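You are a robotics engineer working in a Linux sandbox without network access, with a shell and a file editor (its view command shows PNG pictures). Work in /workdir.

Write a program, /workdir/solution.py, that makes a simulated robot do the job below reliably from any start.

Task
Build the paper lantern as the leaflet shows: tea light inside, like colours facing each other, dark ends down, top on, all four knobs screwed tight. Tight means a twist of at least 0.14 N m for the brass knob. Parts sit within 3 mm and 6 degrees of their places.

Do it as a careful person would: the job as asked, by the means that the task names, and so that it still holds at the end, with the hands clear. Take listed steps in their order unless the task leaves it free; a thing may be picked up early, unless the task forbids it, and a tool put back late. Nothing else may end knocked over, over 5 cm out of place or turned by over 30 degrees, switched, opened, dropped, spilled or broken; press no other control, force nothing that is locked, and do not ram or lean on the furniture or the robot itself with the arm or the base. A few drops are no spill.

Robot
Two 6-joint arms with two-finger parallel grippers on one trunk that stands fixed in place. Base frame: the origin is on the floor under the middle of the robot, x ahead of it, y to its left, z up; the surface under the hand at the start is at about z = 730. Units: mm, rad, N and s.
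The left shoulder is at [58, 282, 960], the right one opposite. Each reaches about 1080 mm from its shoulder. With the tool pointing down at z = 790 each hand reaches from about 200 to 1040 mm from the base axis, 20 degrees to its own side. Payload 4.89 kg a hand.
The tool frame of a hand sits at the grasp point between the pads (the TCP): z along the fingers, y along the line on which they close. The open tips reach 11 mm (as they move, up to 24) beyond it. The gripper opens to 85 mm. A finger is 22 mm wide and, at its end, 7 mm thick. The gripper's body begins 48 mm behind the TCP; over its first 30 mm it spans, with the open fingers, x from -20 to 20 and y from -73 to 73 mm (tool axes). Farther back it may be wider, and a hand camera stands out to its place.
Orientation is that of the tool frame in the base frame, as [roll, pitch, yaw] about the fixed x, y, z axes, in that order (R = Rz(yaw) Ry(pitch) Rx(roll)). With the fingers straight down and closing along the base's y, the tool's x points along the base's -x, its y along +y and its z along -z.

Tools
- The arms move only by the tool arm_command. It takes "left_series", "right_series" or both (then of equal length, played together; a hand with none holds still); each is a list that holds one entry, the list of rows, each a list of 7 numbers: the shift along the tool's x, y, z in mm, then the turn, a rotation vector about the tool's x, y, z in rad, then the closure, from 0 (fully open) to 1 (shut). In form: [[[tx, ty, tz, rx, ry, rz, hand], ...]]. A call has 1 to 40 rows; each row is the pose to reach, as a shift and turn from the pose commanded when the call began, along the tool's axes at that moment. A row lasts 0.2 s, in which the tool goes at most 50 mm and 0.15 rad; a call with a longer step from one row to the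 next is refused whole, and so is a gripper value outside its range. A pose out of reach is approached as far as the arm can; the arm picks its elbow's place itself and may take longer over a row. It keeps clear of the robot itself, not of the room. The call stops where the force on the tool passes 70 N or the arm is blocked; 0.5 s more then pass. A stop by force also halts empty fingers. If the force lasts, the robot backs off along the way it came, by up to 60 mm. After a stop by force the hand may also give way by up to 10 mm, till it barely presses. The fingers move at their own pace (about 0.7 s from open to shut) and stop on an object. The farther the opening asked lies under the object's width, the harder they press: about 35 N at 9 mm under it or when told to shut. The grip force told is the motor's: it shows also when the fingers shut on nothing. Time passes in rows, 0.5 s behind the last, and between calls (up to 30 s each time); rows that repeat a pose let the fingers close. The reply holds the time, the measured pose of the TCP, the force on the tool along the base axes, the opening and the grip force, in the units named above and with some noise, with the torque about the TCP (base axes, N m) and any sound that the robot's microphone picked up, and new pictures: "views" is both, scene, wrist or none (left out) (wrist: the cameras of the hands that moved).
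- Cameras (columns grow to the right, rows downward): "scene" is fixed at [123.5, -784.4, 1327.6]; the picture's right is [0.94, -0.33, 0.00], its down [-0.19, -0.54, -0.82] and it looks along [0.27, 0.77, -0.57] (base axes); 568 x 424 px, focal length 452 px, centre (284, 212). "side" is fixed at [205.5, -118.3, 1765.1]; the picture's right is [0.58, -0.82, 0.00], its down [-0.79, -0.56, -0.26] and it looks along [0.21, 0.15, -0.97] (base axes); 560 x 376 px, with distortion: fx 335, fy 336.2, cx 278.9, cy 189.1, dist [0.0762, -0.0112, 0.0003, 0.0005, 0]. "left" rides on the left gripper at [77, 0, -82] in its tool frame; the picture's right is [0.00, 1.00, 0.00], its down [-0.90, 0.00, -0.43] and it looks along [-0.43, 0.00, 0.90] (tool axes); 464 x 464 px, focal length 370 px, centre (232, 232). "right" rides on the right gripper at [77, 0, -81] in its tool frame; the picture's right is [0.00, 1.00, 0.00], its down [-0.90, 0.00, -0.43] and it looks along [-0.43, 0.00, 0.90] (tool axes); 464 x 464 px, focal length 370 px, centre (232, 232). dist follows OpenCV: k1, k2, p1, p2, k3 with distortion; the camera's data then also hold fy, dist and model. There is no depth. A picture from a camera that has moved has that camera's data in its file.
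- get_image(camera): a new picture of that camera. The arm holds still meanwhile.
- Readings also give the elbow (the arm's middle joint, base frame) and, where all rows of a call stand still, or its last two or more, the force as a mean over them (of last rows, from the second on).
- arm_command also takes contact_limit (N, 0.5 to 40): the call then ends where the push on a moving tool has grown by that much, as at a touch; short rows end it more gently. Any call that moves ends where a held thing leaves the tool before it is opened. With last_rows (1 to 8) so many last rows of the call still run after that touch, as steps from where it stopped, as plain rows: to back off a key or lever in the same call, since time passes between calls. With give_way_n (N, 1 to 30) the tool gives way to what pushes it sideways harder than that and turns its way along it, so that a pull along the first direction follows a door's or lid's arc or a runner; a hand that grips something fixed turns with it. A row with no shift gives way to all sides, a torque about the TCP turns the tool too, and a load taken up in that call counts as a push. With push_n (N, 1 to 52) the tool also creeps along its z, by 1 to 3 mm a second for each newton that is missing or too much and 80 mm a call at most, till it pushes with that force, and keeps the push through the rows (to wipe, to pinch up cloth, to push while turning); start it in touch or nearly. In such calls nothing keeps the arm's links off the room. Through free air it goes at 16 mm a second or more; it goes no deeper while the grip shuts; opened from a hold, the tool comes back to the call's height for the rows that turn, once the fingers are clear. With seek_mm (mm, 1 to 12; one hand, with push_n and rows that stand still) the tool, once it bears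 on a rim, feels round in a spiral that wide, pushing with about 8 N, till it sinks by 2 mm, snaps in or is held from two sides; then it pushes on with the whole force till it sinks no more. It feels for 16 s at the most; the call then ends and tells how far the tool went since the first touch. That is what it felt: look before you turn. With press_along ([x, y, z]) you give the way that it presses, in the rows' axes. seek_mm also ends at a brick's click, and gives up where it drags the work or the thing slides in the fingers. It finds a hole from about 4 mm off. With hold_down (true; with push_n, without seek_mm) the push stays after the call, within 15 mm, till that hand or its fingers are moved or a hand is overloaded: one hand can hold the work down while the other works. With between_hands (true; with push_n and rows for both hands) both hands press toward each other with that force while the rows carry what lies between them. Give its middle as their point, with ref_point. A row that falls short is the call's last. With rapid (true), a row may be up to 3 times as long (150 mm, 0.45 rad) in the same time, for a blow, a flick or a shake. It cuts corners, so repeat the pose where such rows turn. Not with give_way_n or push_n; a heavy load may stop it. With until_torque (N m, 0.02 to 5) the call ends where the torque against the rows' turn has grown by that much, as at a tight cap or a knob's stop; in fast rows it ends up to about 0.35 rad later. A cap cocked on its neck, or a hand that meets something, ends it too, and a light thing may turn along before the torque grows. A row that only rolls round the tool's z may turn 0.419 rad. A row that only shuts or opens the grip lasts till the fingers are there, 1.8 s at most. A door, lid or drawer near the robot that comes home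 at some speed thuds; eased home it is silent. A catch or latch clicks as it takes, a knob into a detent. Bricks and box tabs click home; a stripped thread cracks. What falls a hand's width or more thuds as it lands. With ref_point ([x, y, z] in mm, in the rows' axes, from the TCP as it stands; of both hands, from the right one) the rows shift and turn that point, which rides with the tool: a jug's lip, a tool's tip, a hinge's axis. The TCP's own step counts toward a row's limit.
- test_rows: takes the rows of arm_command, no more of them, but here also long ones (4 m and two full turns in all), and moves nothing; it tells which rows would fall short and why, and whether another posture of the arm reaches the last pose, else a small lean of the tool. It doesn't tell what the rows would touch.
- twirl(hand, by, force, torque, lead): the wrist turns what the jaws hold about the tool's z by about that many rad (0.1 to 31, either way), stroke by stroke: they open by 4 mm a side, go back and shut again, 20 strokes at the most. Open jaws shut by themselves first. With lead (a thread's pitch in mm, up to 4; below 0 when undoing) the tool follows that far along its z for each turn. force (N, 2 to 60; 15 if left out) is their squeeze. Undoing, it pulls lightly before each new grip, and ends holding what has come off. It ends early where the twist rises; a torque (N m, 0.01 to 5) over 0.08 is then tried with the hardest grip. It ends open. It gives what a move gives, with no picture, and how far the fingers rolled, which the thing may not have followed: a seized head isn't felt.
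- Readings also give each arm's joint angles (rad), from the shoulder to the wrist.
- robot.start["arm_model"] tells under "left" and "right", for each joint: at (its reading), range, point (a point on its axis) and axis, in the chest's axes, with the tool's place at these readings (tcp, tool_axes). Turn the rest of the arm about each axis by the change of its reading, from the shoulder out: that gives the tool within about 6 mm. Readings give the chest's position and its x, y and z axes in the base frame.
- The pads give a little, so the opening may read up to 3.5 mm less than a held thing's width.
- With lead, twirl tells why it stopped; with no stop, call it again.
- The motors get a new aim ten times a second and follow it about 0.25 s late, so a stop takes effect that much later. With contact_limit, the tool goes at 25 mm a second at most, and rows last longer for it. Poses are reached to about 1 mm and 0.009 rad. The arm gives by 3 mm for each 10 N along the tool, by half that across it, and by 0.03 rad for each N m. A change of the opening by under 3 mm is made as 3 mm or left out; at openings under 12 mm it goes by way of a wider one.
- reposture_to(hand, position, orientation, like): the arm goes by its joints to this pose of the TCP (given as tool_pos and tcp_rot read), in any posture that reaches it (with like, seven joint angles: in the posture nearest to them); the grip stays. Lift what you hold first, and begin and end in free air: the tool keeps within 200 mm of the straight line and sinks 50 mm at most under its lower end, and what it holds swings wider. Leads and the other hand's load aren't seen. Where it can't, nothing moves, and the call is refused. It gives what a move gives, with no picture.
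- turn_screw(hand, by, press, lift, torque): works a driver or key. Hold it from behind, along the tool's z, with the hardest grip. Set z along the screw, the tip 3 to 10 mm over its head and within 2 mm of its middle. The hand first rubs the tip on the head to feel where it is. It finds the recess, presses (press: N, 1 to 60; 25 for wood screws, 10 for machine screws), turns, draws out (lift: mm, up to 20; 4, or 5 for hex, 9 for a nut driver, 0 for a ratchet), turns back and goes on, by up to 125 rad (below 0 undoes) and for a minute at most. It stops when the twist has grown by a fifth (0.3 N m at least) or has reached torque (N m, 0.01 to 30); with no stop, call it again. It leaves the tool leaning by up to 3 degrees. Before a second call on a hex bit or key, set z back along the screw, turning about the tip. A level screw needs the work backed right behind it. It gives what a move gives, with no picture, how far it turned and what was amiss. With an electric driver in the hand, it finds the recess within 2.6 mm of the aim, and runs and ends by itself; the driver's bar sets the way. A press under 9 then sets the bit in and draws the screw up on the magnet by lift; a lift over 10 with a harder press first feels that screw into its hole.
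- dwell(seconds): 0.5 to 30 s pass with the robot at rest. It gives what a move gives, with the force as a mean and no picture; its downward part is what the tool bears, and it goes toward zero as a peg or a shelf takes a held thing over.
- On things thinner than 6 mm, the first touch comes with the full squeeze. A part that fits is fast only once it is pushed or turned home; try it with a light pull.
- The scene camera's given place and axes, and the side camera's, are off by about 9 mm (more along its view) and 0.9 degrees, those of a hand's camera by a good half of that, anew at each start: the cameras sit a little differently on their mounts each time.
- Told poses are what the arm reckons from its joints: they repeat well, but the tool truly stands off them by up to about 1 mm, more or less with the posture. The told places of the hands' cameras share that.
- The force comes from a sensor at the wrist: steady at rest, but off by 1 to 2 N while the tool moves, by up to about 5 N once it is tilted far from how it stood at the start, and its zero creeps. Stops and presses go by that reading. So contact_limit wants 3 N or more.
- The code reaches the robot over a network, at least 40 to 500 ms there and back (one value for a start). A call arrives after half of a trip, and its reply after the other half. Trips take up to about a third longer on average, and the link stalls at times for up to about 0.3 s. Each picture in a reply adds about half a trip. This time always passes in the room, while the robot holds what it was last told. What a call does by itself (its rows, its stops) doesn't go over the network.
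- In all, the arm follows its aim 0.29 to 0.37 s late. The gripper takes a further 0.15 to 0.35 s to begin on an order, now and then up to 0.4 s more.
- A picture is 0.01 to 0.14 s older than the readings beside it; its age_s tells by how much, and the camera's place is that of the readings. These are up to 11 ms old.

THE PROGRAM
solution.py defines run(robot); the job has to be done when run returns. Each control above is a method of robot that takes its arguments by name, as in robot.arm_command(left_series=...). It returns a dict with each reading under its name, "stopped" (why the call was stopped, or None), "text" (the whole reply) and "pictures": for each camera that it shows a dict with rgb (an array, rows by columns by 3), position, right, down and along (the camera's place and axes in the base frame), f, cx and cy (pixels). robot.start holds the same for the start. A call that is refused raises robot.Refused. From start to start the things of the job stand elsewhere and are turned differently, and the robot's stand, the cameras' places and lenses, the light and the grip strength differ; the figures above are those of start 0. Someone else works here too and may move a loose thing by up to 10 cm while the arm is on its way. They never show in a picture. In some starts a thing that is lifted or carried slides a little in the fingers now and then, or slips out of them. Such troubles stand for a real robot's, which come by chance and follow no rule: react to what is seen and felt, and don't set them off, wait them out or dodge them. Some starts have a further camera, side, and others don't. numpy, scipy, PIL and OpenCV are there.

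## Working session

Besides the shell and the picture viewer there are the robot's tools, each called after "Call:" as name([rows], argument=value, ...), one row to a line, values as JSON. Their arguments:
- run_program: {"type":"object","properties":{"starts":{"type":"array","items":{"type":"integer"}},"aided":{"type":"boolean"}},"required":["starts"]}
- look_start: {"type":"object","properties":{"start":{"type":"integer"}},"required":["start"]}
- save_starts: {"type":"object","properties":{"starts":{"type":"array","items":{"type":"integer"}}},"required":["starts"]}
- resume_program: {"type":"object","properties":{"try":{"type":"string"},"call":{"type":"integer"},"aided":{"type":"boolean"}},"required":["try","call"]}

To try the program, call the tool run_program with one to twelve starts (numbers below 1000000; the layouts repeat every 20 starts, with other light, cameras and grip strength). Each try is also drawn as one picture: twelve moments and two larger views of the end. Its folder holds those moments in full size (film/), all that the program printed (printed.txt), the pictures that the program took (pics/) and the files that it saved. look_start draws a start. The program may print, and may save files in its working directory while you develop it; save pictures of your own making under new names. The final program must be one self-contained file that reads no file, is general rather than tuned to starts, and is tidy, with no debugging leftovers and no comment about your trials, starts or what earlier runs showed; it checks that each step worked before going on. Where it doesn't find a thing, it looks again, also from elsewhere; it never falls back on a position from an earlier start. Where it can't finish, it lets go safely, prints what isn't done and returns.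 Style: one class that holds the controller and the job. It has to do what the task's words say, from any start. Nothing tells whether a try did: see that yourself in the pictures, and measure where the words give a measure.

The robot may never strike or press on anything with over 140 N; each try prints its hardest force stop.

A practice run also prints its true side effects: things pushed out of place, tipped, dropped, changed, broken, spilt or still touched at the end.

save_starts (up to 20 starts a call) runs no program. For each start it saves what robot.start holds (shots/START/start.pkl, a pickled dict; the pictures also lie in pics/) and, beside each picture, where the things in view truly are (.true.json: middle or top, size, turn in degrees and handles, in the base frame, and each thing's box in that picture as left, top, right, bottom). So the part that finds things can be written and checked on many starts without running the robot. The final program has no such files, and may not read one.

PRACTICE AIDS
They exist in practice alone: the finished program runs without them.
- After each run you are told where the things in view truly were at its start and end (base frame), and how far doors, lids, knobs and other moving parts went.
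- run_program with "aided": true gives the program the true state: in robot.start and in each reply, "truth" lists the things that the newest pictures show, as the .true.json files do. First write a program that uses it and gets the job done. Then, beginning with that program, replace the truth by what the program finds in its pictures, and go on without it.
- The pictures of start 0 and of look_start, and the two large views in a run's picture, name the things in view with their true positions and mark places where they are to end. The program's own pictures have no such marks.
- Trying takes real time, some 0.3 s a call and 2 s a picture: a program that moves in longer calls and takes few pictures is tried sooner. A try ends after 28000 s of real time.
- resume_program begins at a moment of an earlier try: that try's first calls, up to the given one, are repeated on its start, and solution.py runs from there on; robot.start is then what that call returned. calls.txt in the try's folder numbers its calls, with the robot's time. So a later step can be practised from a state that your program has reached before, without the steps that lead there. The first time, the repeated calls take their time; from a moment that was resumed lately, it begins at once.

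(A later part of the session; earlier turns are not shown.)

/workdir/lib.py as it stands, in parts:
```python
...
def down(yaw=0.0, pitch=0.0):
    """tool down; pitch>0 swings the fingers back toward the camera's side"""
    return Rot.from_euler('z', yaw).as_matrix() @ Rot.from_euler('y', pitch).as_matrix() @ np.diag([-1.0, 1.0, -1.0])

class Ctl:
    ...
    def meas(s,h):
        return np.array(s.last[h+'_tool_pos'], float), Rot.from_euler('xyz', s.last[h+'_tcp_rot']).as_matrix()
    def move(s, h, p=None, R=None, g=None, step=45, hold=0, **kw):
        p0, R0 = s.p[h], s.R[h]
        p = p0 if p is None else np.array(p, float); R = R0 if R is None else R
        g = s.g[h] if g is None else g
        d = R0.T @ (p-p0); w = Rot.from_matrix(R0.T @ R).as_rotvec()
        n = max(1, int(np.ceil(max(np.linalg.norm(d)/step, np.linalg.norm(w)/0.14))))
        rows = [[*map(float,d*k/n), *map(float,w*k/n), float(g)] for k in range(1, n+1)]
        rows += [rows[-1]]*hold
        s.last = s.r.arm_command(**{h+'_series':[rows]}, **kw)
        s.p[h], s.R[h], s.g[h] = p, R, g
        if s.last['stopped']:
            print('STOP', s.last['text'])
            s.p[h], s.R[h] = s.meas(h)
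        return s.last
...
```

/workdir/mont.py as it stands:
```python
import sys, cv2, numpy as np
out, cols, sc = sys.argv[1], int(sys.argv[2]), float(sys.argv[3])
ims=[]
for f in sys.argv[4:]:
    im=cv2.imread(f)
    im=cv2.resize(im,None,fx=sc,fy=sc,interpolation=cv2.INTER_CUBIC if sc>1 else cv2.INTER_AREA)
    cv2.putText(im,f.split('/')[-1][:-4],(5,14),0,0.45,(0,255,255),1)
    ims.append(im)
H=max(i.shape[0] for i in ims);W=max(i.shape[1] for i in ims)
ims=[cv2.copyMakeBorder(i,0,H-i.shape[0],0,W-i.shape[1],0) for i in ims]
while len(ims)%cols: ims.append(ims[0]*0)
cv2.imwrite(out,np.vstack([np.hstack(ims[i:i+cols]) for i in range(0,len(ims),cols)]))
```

Call:
run_program(starts=[4])

```text
start 4: the program ran to its end; ended at 137 s after 102 calls; force stops 0; side effects: none; picture: runs/004_start4/film.png
truly, at the start (base frame, mm): lantern base middle [463.0, 75.0, 802.0], turned -75.0 degrees; battery tea light middle [487.0, -175.0, 756.0], turned -96.0 degrees; grooved post middle [559.0, -108.0, 793.0], turned -96.0 degrees; grooved post middle [554.0, -158.0, 793.0], turned -96.0 degrees; grooved post middle [549.0, -207.0, 793.0], turned -96.0 degrees; grooved post middle [543.0, -257.0, 793.0], turned -96.0 degrees; orange paper panel middle [427.0, 310.0, 790.0], turned -87.0 degrees; pink paper panel middle [472.0, 312.0, 790.0], turned -87.0 degrees; orange paper panel middle [517.0, 314.0, 790.0], turned -87.0 degrees; pink paper panel middle [562.0, 315.0, 790.0], turned -87.0 degrees; lantern top middle [646.0, 103.0, 753.0], turned -83.0 degrees; brass knob middle [433.0, -94.0, 749.0], turned -96.0 degrees; brass knob middle [642.0, -298.0, 741.0], turned 81.0 degrees; brass knob middle [649.0, -176.0, 741.0], turned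 7.0 degrees; brass knob middle [636.0, -208.0, 740.0], turned 104.0 degrees; panel holder middle [494.0, 313.0, 748.0], turned -87.0 degrees
truly, at the end (base frame, mm): lantern base middle [463.0, 75.0, 802.0], turned -75.0 degrees; battery tea light middle [487.0, -175.0, 756.0], turned -96.0 degrees; grooved post middle [559.0, -108.0, 793.0], turned -96.0 degrees; grooved post middle [554.0, -158.0, 793.0], turned -96.0 degrees; grooved post middle [549.0, -207.0, 793.0], turned -96.0 degrees; grooved post middle [543.0, -257.0, 793.0], turned -96.0 degrees; orange paper panel middle [427.0, 310.0, 790.0], turned -87.0 degrees; pink paper panel middle [472.0, 312.0, 790.0], turned -87.0 degrees; orange paper panel middle [517.0, 314.0, 790.0], turned -87.0 degrees; pink paper panel middle [562.0, 315.0, 790.0], turned -87.0 degrees; lantern top middle [646.0, 103.0, 753.0], turned -83.0 degrees; brass knob middle [433.0, -94.0, 749.0], turned -96.0 degrees; brass knob middle [641.0, -303.0, 741.0], turned 79.0 degrees; brass knob middle [649.0, -176.0, 741.0], turned 7.0 degrees; brass knob middle [636.0, -208.0, 740.0], turned 104.0 degrees; post holder middle [490.0, -176.0, 749.0], turned -96.0 degrees
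 hand would fall short: row 1 (row 1: the arm would meet the robot's body; short by 61.0 mm and 0.227 rad; another posture of the arm reaches the last pose)
[239, -392, 755] 3.0 right hand would fall short: row 1 (row 1: joint 6 at its end (1 is at the shoulder); short by 70.0 mm and 0.506 rad; another posture of the arm reaches the last pose)
[250, -387, 755] 0 right hand would fall short: row 1 (row 1: the arm would meet the robot's body; short by 45.0 mm and 0.0 rad; no clear posture reaches the last pose from here; it does with the tool turned by [-0.262, -0.035, 0.0] rad about the base axes)
[250, -387, 755] 1.57 right hand would fall short: row 1 (row 1: the arm would meet the robot's body; short by 44.0 mm and 0.175 rad; no clear posture reaches the last pose from here; it does with the tool turned by [0.035, -0.262, -0.017] rad about the base axes)
[250, -387, 755] -1.57 right hand would fall short: row 1 (row 1: the arm would meet the robot's body; short by 44.0 mm and 0.175 rad; no clear posture reaches the last pose from here; it does with the tool turned by [-0.035, 0.262, 0.017] rad about the base axes)
[250, -387, 755] 3.0 right hand would fall short: row 1 (row 1: joint 6 at its end (1 is at the shoulder); short by 65.0 mm and 0.489 rad; no clear posture reaches the last pose from here; it does with the tool turned by [0.175, -0.192, -0.017] rad about the base axes)
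[280, -344, 755] 0 every row is in reach
[280, -344, 755] 1.57 every row is in reach
[280, -344, 755] -1.57 every row is in reach
[280, -344, 755] 3.0 right hand would fall short: row 1 (row 1: joint 6 at its end (1 is at the shoulder); short by 44.0 mm and 0.349 rad; no clear posture reaches the last pose from here; it does with the tool turned by [0.262, 0.0, 0.0] rad about the base axes)
[265, -236, 755] 0 every row is in reach
[265, -236, 755] 1.57 every row is in reach
[265, -236, 755] -1.57 every row is in reach
[265, -236, 755] 3.0 right hand would fall short: row 1 (row 1: joint 6 at its end (1 is at the shoulder); short by 5.0 mm and 0.035 rad; another posture of the arm reaches the last pose)
{'stopped': None, 'text': 'right hand would fall short: row 1 (row 1: joint 6 at its end (1 is at the shoulder); short by 5.0 mm and 0.035 rad; another posture of the arm reaches the last pose)', 'right hand would fall short': 'row 1 (row 1: joint 6 at its end (1 is at the shoulder); short by 5.0 mm and 0.035 rad; another posture of the arm reaches the last pose)', 'pictures': {}}
```

```bash
cd /workdir/runs/004_start4; python3 ../../mont.py ../../v/a.png 3 1.35 x_tip.png x_post0.png x_post1.png x_lie0.png x_knob0.png x_lie1.png;  python3 ../../mont.py ../../v/b.png 3 1.35 x_tea0.png x_hand0.png x_hand1.png x_hand2.png x_hand3.png x_base7.png; head -32 printed.txt | cut -c1-260
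```

```text
top0 [680.4 103.  888.9] [680.6, 103.2, 888.4] [0.475, 1.251, 0.0, 0.183, 1.033, 1.374, 0.433] ["right joints allow a turn about the tool's z of: [2.618, -3.491]"]
top1 [611.2 103.  888.8] [612.0, 103.2, 889.0] [0.583, 0.737, 0.0, 1.21, 1.941, 1.573, 0.579] ["right joints allow a turn about the tool's z of: [2.443, -3.491]"]
top2 [636.7  69.5 888.8] [636.9, 69.7, 888.6] [0.525, 0.723, 0.0, 1.236, 1.96, 1.569, -0.775] ["right joints allow a turn about the tool's z of: [3.84, -2.269]"]
top3 [675.8  85.1 888.8] [675.8, 84.8, 888.6] [0.517, 0.824, 0.0, 1.051, 1.871, 1.571, -2.08] ["right joints allow a turn about the tool's z of: [5.061, -0.873]"]
top4 [655.2 136.1 928.9] [656.6, 131.2, 925.6] [0.656, 1.272, 0.0, 0.056, 1.012, 1.829, -0.716] ['right hand out of reach, approached as far as the arm can: row 10 (row 10: joint 3 at its end (1 is at the shoulder); short by 7.0 mm and 0.122 rad)', "right join
top5 [636.7 136.5 888.8] [637.9, 130.6, 885.0] [0.579, 0.819, 0.0, 1.075, 1.906, 1.529, 1.77] ["right joints allow a turn about the tool's z of: [1.222, -4.712]"]
top6 [651.1  84.8 891.5] [657.5, 80.9, 886.1] [0.405, 0.742, 0.0, 1.262, 2.018, 1.185, 1.593] ["right joints allow a turn about the tool's z of: [1.396, -4.538]"]
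top7 [671.7 126.5 888.8] [673.5, 124.5, 884.3] [0.55, 0.883, 0.0, 0.958, 1.847, 1.531, 2.84] ["right joints allow a turn about the tool's z of: [0.175, -5.76]"]
top8 [528.7 103.  928.6] [534.4, 83.5, 924.6] [0.653, 0.473, 0.0, 1.639, 2.344, 1.662, 0.534] ["right joints allow a turn about the tool's z of: [2.443, -3.491]"]
base0 [497.4  75.  938.9] [506.6, 52.3, 934.0] [0.525, 0.63, 0.0, 1.232, 1.454, 1.36, 0.358] ["right joints allow a turn about the tool's z of: [2.618, -3.316]"]
base1 [411.   75.  934.9] [420.3, 41.8, 931.8] [0.658, 0.297, 0.0, 1.792, 2.101, 1.527, 0.548] ["right joints allow a turn about the tool's z of: [2.443, -3.491]"]
base2 [449.1  24.9 934.9] [464.5, -2.6, 928.5] [0.55, 0.293, 0.0, 1.805, 2.103, 1.527, -0.864] ["right joints allow a turn about the tool's z of: [3.84, -2.094]"]
base3 [507.5  48.2 934.9] [519.7, 26.7, 928.9] [0.545, 0.421, 0.0, 1.621, 2.047, 1.529, -2.169] ["right joints allow a turn about the tool's z of: [5.236, -0.873]"]
base4 [472.2 108.1 938.9] [477.7, 81.8, 936.1] [0.756, 0.648, 0.0, 1.203, 1.506, 1.801, -0.621] ["right joints allow a turn about the tool's z of: [3.665, -2.443]"]
base5 [449.1 125.1 934.9] [453.3, 96.2, 932.9] [0.696, 0.429, 0.0, 1.599, 2.046, 1.531, 1.883] ["right joints allow a turn about the tool's z of: [1.047, -4.887]"]
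base6 [467.   60.6 941.4] [478.1, 34.9, 937.3] [0.456, 0.323, 0.0, 1.798, 2.149, 1.187, 1.648] ["right joints allow a turn about the tool's z of: [1.396, -4.712]"]
base7 [345.7  75.  938.6] [356.0, 34.5, 935.9] [0.799, 0.157, 0.0, 2.044, 2.417, 1.695, 0.681] ["right joints allow a turn about the tool's z of: [2.269, -3.665]"]
tip [474.7  13.8 888.5] [490.4, -9.1, 881.9] [0.674, 0.454, 0.0, 2.196, 3.327, 1.911, 0.456] ["right joints allow a turn about the tool's z of: [2.618, -3.491]"]
post0 [ 581.3 -257.   847.3] [625.6, -264.4, 828.2] [0.021, 0.457, 0.0, 1.871, 2.314, 1.531, -0.091] ["right joints allow a turn about the tool's z of: [3.142, -2.967]"]
post1 [ 593.4 -257.   851.7] [637.8, -263.5, 832.7] [0.003, 0.443, 0.0, 2.154, 3.037, 1.487, -0.079] ["right joints allow a turn about the tool's z of: [3.142, -2.967]"]
lie0 [ 641.1 -228.5  775.4] [680.6, -226.8, 756.9] [0.079, 0.689, 0.0, 1.705, 2.384, 1.531, 1.29] ["right joints allow a turn about the tool's z of: [1.745, -4.363]"]
knob0 [ 642.  -278.9  768.6] [687.4, -276.3, 747.6] [-0.164, 0.723, 0.0, 1.731, 2.3, 1.098, -1.878] ["right joints allow a turn about the tool's z of: [4.887, -1.047]"]
lie1 [ 636.  -228.1  799.7] [676.1, -228.2, 781.7] [-0.091, 0.654, 0.0, 1.752, 2.292, 1.087, -1.796] ["right joints allow a turn about the tool's z of: [4.712, -1.222]"]
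tea0 [ 482.6 -175.   802.3] [517.9, -192.7, 787.6] [0.192, 0.464, 0.0, 2.398, 3.307, 1.564, 0.089] ["right joints allow a turn about the tool's z of: [2.967, -3.142]"]
hand0 [ 429.8  -22.9 1054.6] [452.3, -57.4, 1046.6] [0.019, -0.003, 0.0, 2.175, 1.962, 0.417, -1.789] ["right joints allow a turn about the tool's z of: [4.887, -1.222]"]
hand1 [ 449.8  -22.9 1054.6] [471.9, -55.0, 1046.4] [0.023, 0.044, 0.0, 2.129, 1.972, 0.415, -1.778] ["right joints allow a turn about the tool's z of: [4.712, -1.222]"]
hand2 [ 449.8  -22.9 1054.6] [471.9, -55.0, 1046.4] [0.023, 0.044, 0.0, 2.129, 1.972, 0.415, -1.778] ["right joints allow a turn about the tool's z of: [4.712, -1.222]"]
hand3 [ 449.8  -22.9 1054.6] [471.8, -55.0, 1046.4] [0.023, 0.044, 0.0, 2.129, 1.972, 0.415, -1.778] ["right joints allow a turn about the tool's z of: [4.712, -1.222]"]
[225, -326, 755] 0 right hand would fall short: row 1 (row 1: the arm would meet the robot's body; short by 69.0 mm and 0.0 rad; another posture of the arm reaches the last pose)
[225, -326, 755] 1.57 right hand would fall short: row 1 (row 1: the arm would meet the robot's body; short by 70.0 mm and 0.279 rad; another posture of the arm reaches the last pose)
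[225, -326, 755] -1.57 right hand would fall short: row 1 (row 1: the arm would meet the robot's body; short by 70.0 mm and 0.279 rad; another posture of the arm reaches the last pose)
[225, -326, 755] 3.0 right hand would fall short: row 1 (row 1: the arm would meet the robot's body; short by 69.0 mm and 0.541 rad; another posture of the arm reaches the last pose)
```

View /workdir/v/a.png

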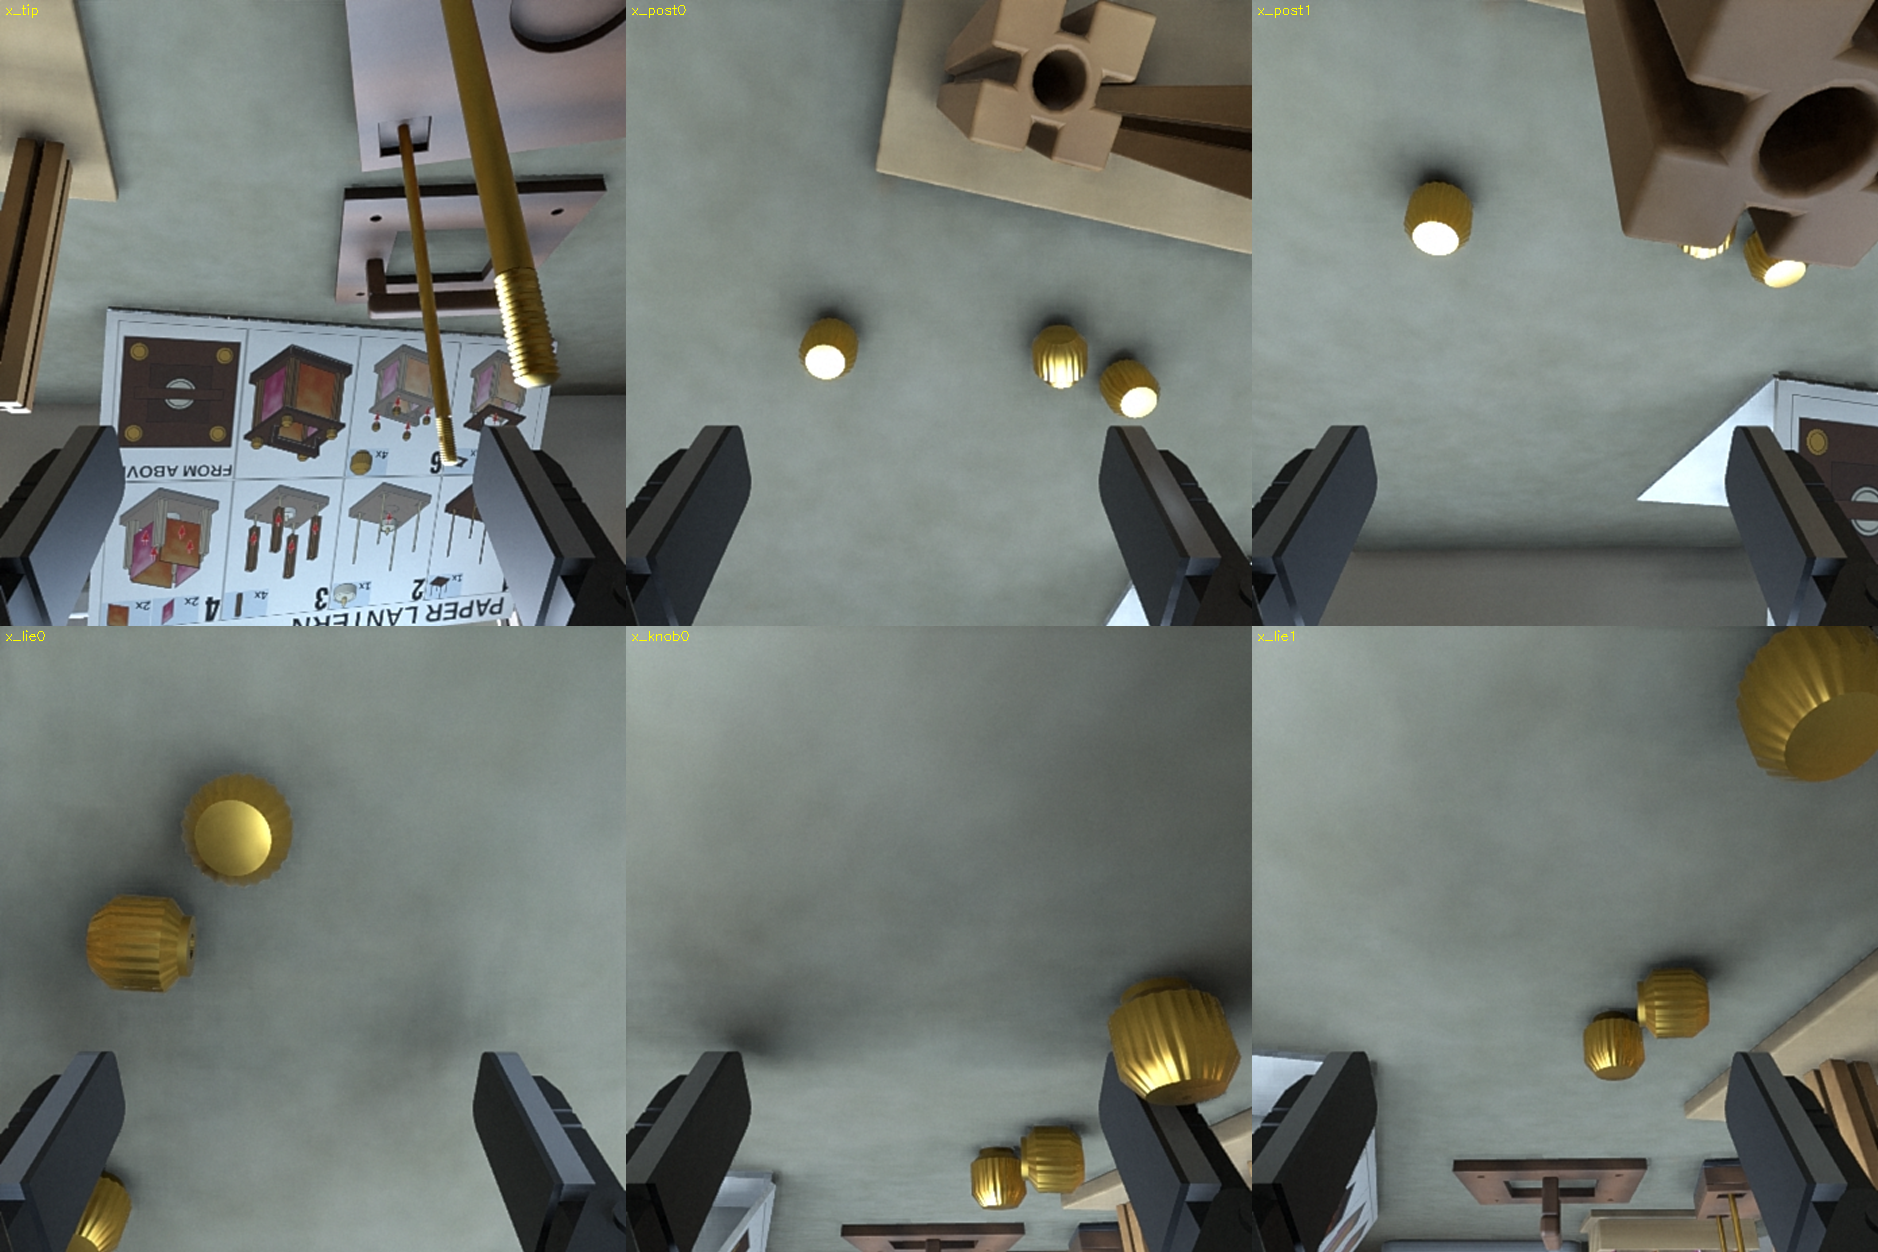

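View /workdir/v/b.png

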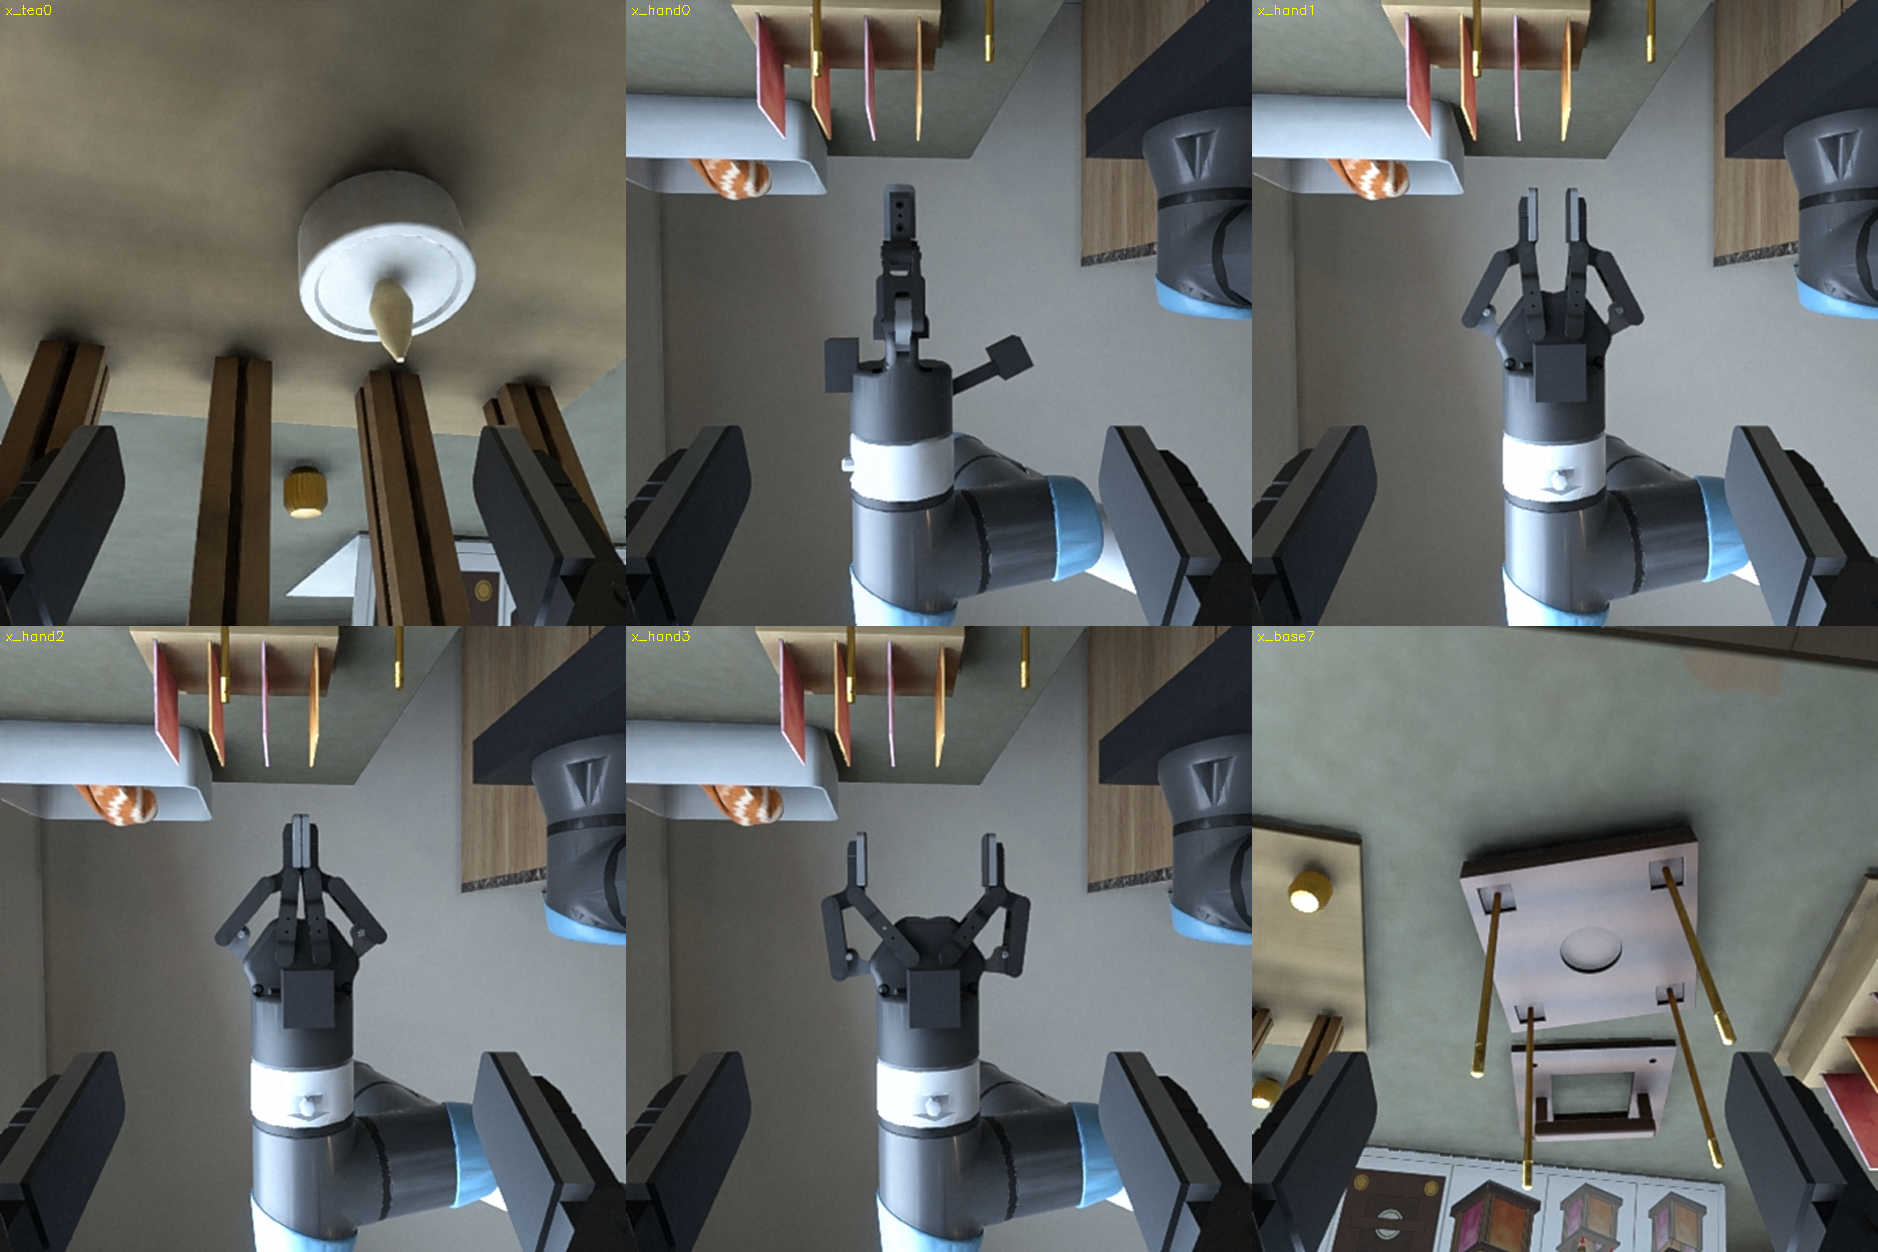

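```bash
cd /workdir; cat > ex3.py <<'EOF'

def run(robot):
    c = Ctl(robot)
    h='right'
    def rep(tag):
        p,R=c.meas(h)
        print(tag, 'err',(p-c.p[h]).round(2), (Rot.from_matrix(R@c.R[h].T).as_rotvec()*1000).round(1), 't',c.last['t'], 'F',c.last[h+'_contact_force'], c.last.get(h+'_mean force'), c.last[h+'_torque'], c.last[h+'_grip_width'], c.last[h+'_grasp_force'])
    c.move(h,[420,-100,980],down()); rep('go')
    c.move(h,hold=2); rep('hold')
    c.move(h,hold=5); rep('hold')
    for ax in range(3):
        for d in (0.3,0.3,0.3,-0.3,-0.3,-0.3,-1,1,5,-10,5,50,-50):
            p=c.p[h].copy(); p[ax]+=d; c.move(h,p); rep(f'ax{ax} {d}')
    y=0
    for d in (0.005,0.005,-0.005,-0.005,0.1,-0.1,1.5,-1.5,-1.5,1.5):
        y+=d; c.move(h,R=down(y)); rep(f'yaw {d}')
    for g in (0.1,0.2,0.3,0.4,0.5,0.6,0.7,0.8,0.85,0.9,0.95,1,0.9,0.8,0.5,0):
        c.move(h,g=g); rep(f'g {g}')
    c.move(h,[420,-100,880],step=10,contact_limit=3); rep('slow')
    print(c.last['text'])
    c.move(h,[600,-500,800]); rep('go')
    c.move(h,[600,-500,770],g=1); rep('go')
    c.move(h,[600,-500,745],step=2,contact_limit=3); rep('touch')
    c.move(h,hold=3); rep('hold')
    for i in range(4):
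        c.move(h,c.p[h]+[0,0,-1],hold=3); rep('push')
    for i in range(4):
        c.move(h,c.p[h]+[0,0,2],hold=3); rep('back')
    for g in (0.75,0.55,0.3,0):
        c.move(h,[600,-500,765],g=g,hold=3); rep('go')
        c.move(h,[600,-500,735],step=1,contact_limit=3); rep('touch')
        c.move(h,hold=3); rep('hold')
    c.move(h,[600,-500,800])
    print(c.last.keys())
EOF
sed -i "s/print('STOP', s.last\['text'\])/print('STOP', s.last['stopped'])/" lib.py; cat lib.py ex3.py > solution.py
```

```text
(no output)
```

Call:
run_program(starts=[1], aided=true)

```text
start 1: the program ran to its end; ended at 155 s after 94 calls; force stops 0; side effects: none; picture: runs/005_start1/film.png
truly, at the start (base frame, mm): lantern base middle [435.0, -3.0, 802.0], turned -92.0 degrees; battery tea light middle [431.0, -233.0, 756.0], turned -89.0 degrees; grooved post middle [495.0, -157.0, 793.0], turned -89.0 degrees; grooved post middle [496.0, -207.0, 793.0], turned -89.0 degrees; grooved post middle [496.0, -257.0, 793.0], turned -89.0 degrees; grooved post middle [497.0, -307.0, 793.0], turned -89.0 degrees; orange paper panel middle [379.0, 227.0, 790.0], turned -91.0 degrees; pink paper panel middle [424.0, 226.0, 790.0], turned -91.0 degrees; orange paper panel middle [469.0, 225.0, 790.0], turned -91.0 degrees; pink paper panel middle [514.0, 224.0, 790.0], turned -91.0 degrees; lantern top middle [602.0, 61.0, 753.0], turned -90.0 degrees; brass knob middle [368.0, -159.0, 749.0], turned -89.0 degrees; brass knob middle [389.0, -396.0, 741.0], turned -53.0 degrees; brass knob middle [298.0, -231.0, 741.0], turned 128.0 degrees; brass knob middle [491.0, -396.0, 741.0], turned 92.0 degrees; lantern leaflet middle [790.0, 11.0, 863.0], turned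 -91.0 degrees
truly, at the end (base frame, mm): lantern base middle [435.0, -3.0, 802.0], turned -92.0 degrees; battery tea light middle [491.0, -366.0, 756.0], turned -133.0 degrees; grooved post middle [589.0, -363.0, 793.0], turned -136.0 degrees; grooved post middle [554.0, -399.0, 793.0], turned -147.0 degrees; grooved post middle [519.0, -435.0, 793.0], turned -135.0 degrees; grooved post middle [484.0, -470.0, 793.0], turned -136.0 degrees; orange paper panel middle [379.0, 227.0, 790.0], turned -91.0 degrees; pink paper panel middle [424.0, 226.0, 790.0], turned -91.0 degrees; orange paper panel middle [469.0, 225.0, 790.0], turned -91.0 degrees; pink paper panel middle [514.0, 224.0, 790.0], turned -91.0 degrees; lantern top middle [602.0, 61.0, 753.0], turned -90.0 degrees; brass knob middle [497.0, -274.0, 749.0], turned -134.0 degrees; brass knob middle [383.0, -421.0, 741.0], turned -65.0 degrees; brass knob middle [298.0, -231.0, 741.0], turned 128.0 degrees; brass knob middle [457.0, -493.0, 741.0], turned 68.0 degrees; post holder middle [492.0, -374.0, 749.0], turned -134.0 degrees
.05, -0.04, 0.43] [0.02, 0.02, 0.0] 0.0 36.2
back err [-0.6  0.3  0.4] [0. 0. 0.] t 122.2 F [0.4, 0.8, -0.4] [0.28, 0.47, -0.08] [-0.1, 0.08, -0.01] 0.0 36.3
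go err [-0.9 -0.3  0.1] [0. 0. 0.] t 123.8 F [0.7, -0.3, 0.0] [0.49, 0.16, -0.32] [0.05, 0.12, -0.01] 20.8 0.1
STOP stopped in row 14 (right hand): the force on the tool changed by as much as was asked; the commanded pose now lies on the row's line, as far along as the tool got
touch err [0. 0. 0.] [0. 0. 0.] t 127.3 F [-0.1, 0.1, 0.6] None [-0.03, 0.02, 0.0] 20.8 0.0
hold err [0. 0. 0.] [0. 0. 0.] t 129.0 F [0.0, 0.6, 0.4] [0.15, 0.27, 0.28] [-0.1, 0.04, -0.01] 20.8 0.1
go err [-0.4  0.5  0.3] [0. 0. 0.] t 130.7 F [0.5, 0.3, -0.1] [0.15, 0.26, -0.39] [-0.04, 0.09, -0.01] 38.0 0.0
STOP stopped in row 15 (right hand): the force on the tool changed by as much as was asked; the commanded pose now lies on the row's line, as far along as the tool got
touch err [0. 0. 0.] [0. 0. 0.] t 134.6 F [-0.1, 0.2, 0.2] None [-0.03, -0.01, 0.0] 38.0 0.0
hold err [0. 0. 0.] [0. 0. 0.] t 136.2 F [0.2, 0.7, 0.3] [0.07, 0.51, 0.36] [-0.1, 0.04, -0.01] 38.0 0.1
go err [-0.2 -0.2 -0.2] [0. 0. 0.] t 137.9 F [0.5, 0.7, -0.1] [0.36, 0.64, 0.04] [-0.09, 0.09, -0.02] 60.1 0.0
STOP stopped in row 18 (right hand): the force on the tool changed by as much as was asked; the commanded pose now lies on the row's line, as far along as the tool got
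touch err [0. 0. 0.] [0. 0. 0.] t 142.4 F [0.1, -0.1, 0.2] None [0.03, 0.03, -0.01] 60.1 0.1
hold err [0. 0. 0.] [0. 0. 0.] t 144.1 F [0.5, -0.1, 0.5] [0.22, -0.06, 0.42] [0.02, 0.07, 0.0] 60.1 0.0
go err [-0.1 -0.3 -0.7] [0. 0. 0.] t 145.8 F [0.3, -0.1, -0.1] [0.33, 0.38, 0.03] [0.01, 0.06, -0.02] 84.8 0.1
STOP stopped in row 28 (right hand): the force on the tool changed by as much as was asked; the commanded pose now lies on the row's line, as far along as the tool got
touch err [0. 0. 0.] [0. 0. 0.] t 152.0 F [0.7, 0.3, 0.1] None [-0.07, 0.1, 0.01] 84.8 0.5
hold err [0. 0. 0.] [0. 0. 0.] t 153.7 F [0.6, 0.2, -0.2] [0.41, 0.27, 0.02] [-0.04, 0.1, 0.01] 84.8 0.1
dict_keys(['stopped', 'text', 't', 'left_tool_pos', 'left_tcp_rot', 'left_contact_force', 'left_torque', 'left_grip_width', 'left_grasp_force', 'left_joint angles', 'left_elbow', 'right_tool_pos', 'right_tcp_rot', 'right_contact_force', 'right_torque', 'right_grip_width', 'right_grasp_force', 'right_joint angles', 'right_elbow', "right joints allow a turn about the tool's z of", 'chest position', 'chest axes', 'truth', 'pictures'])
```

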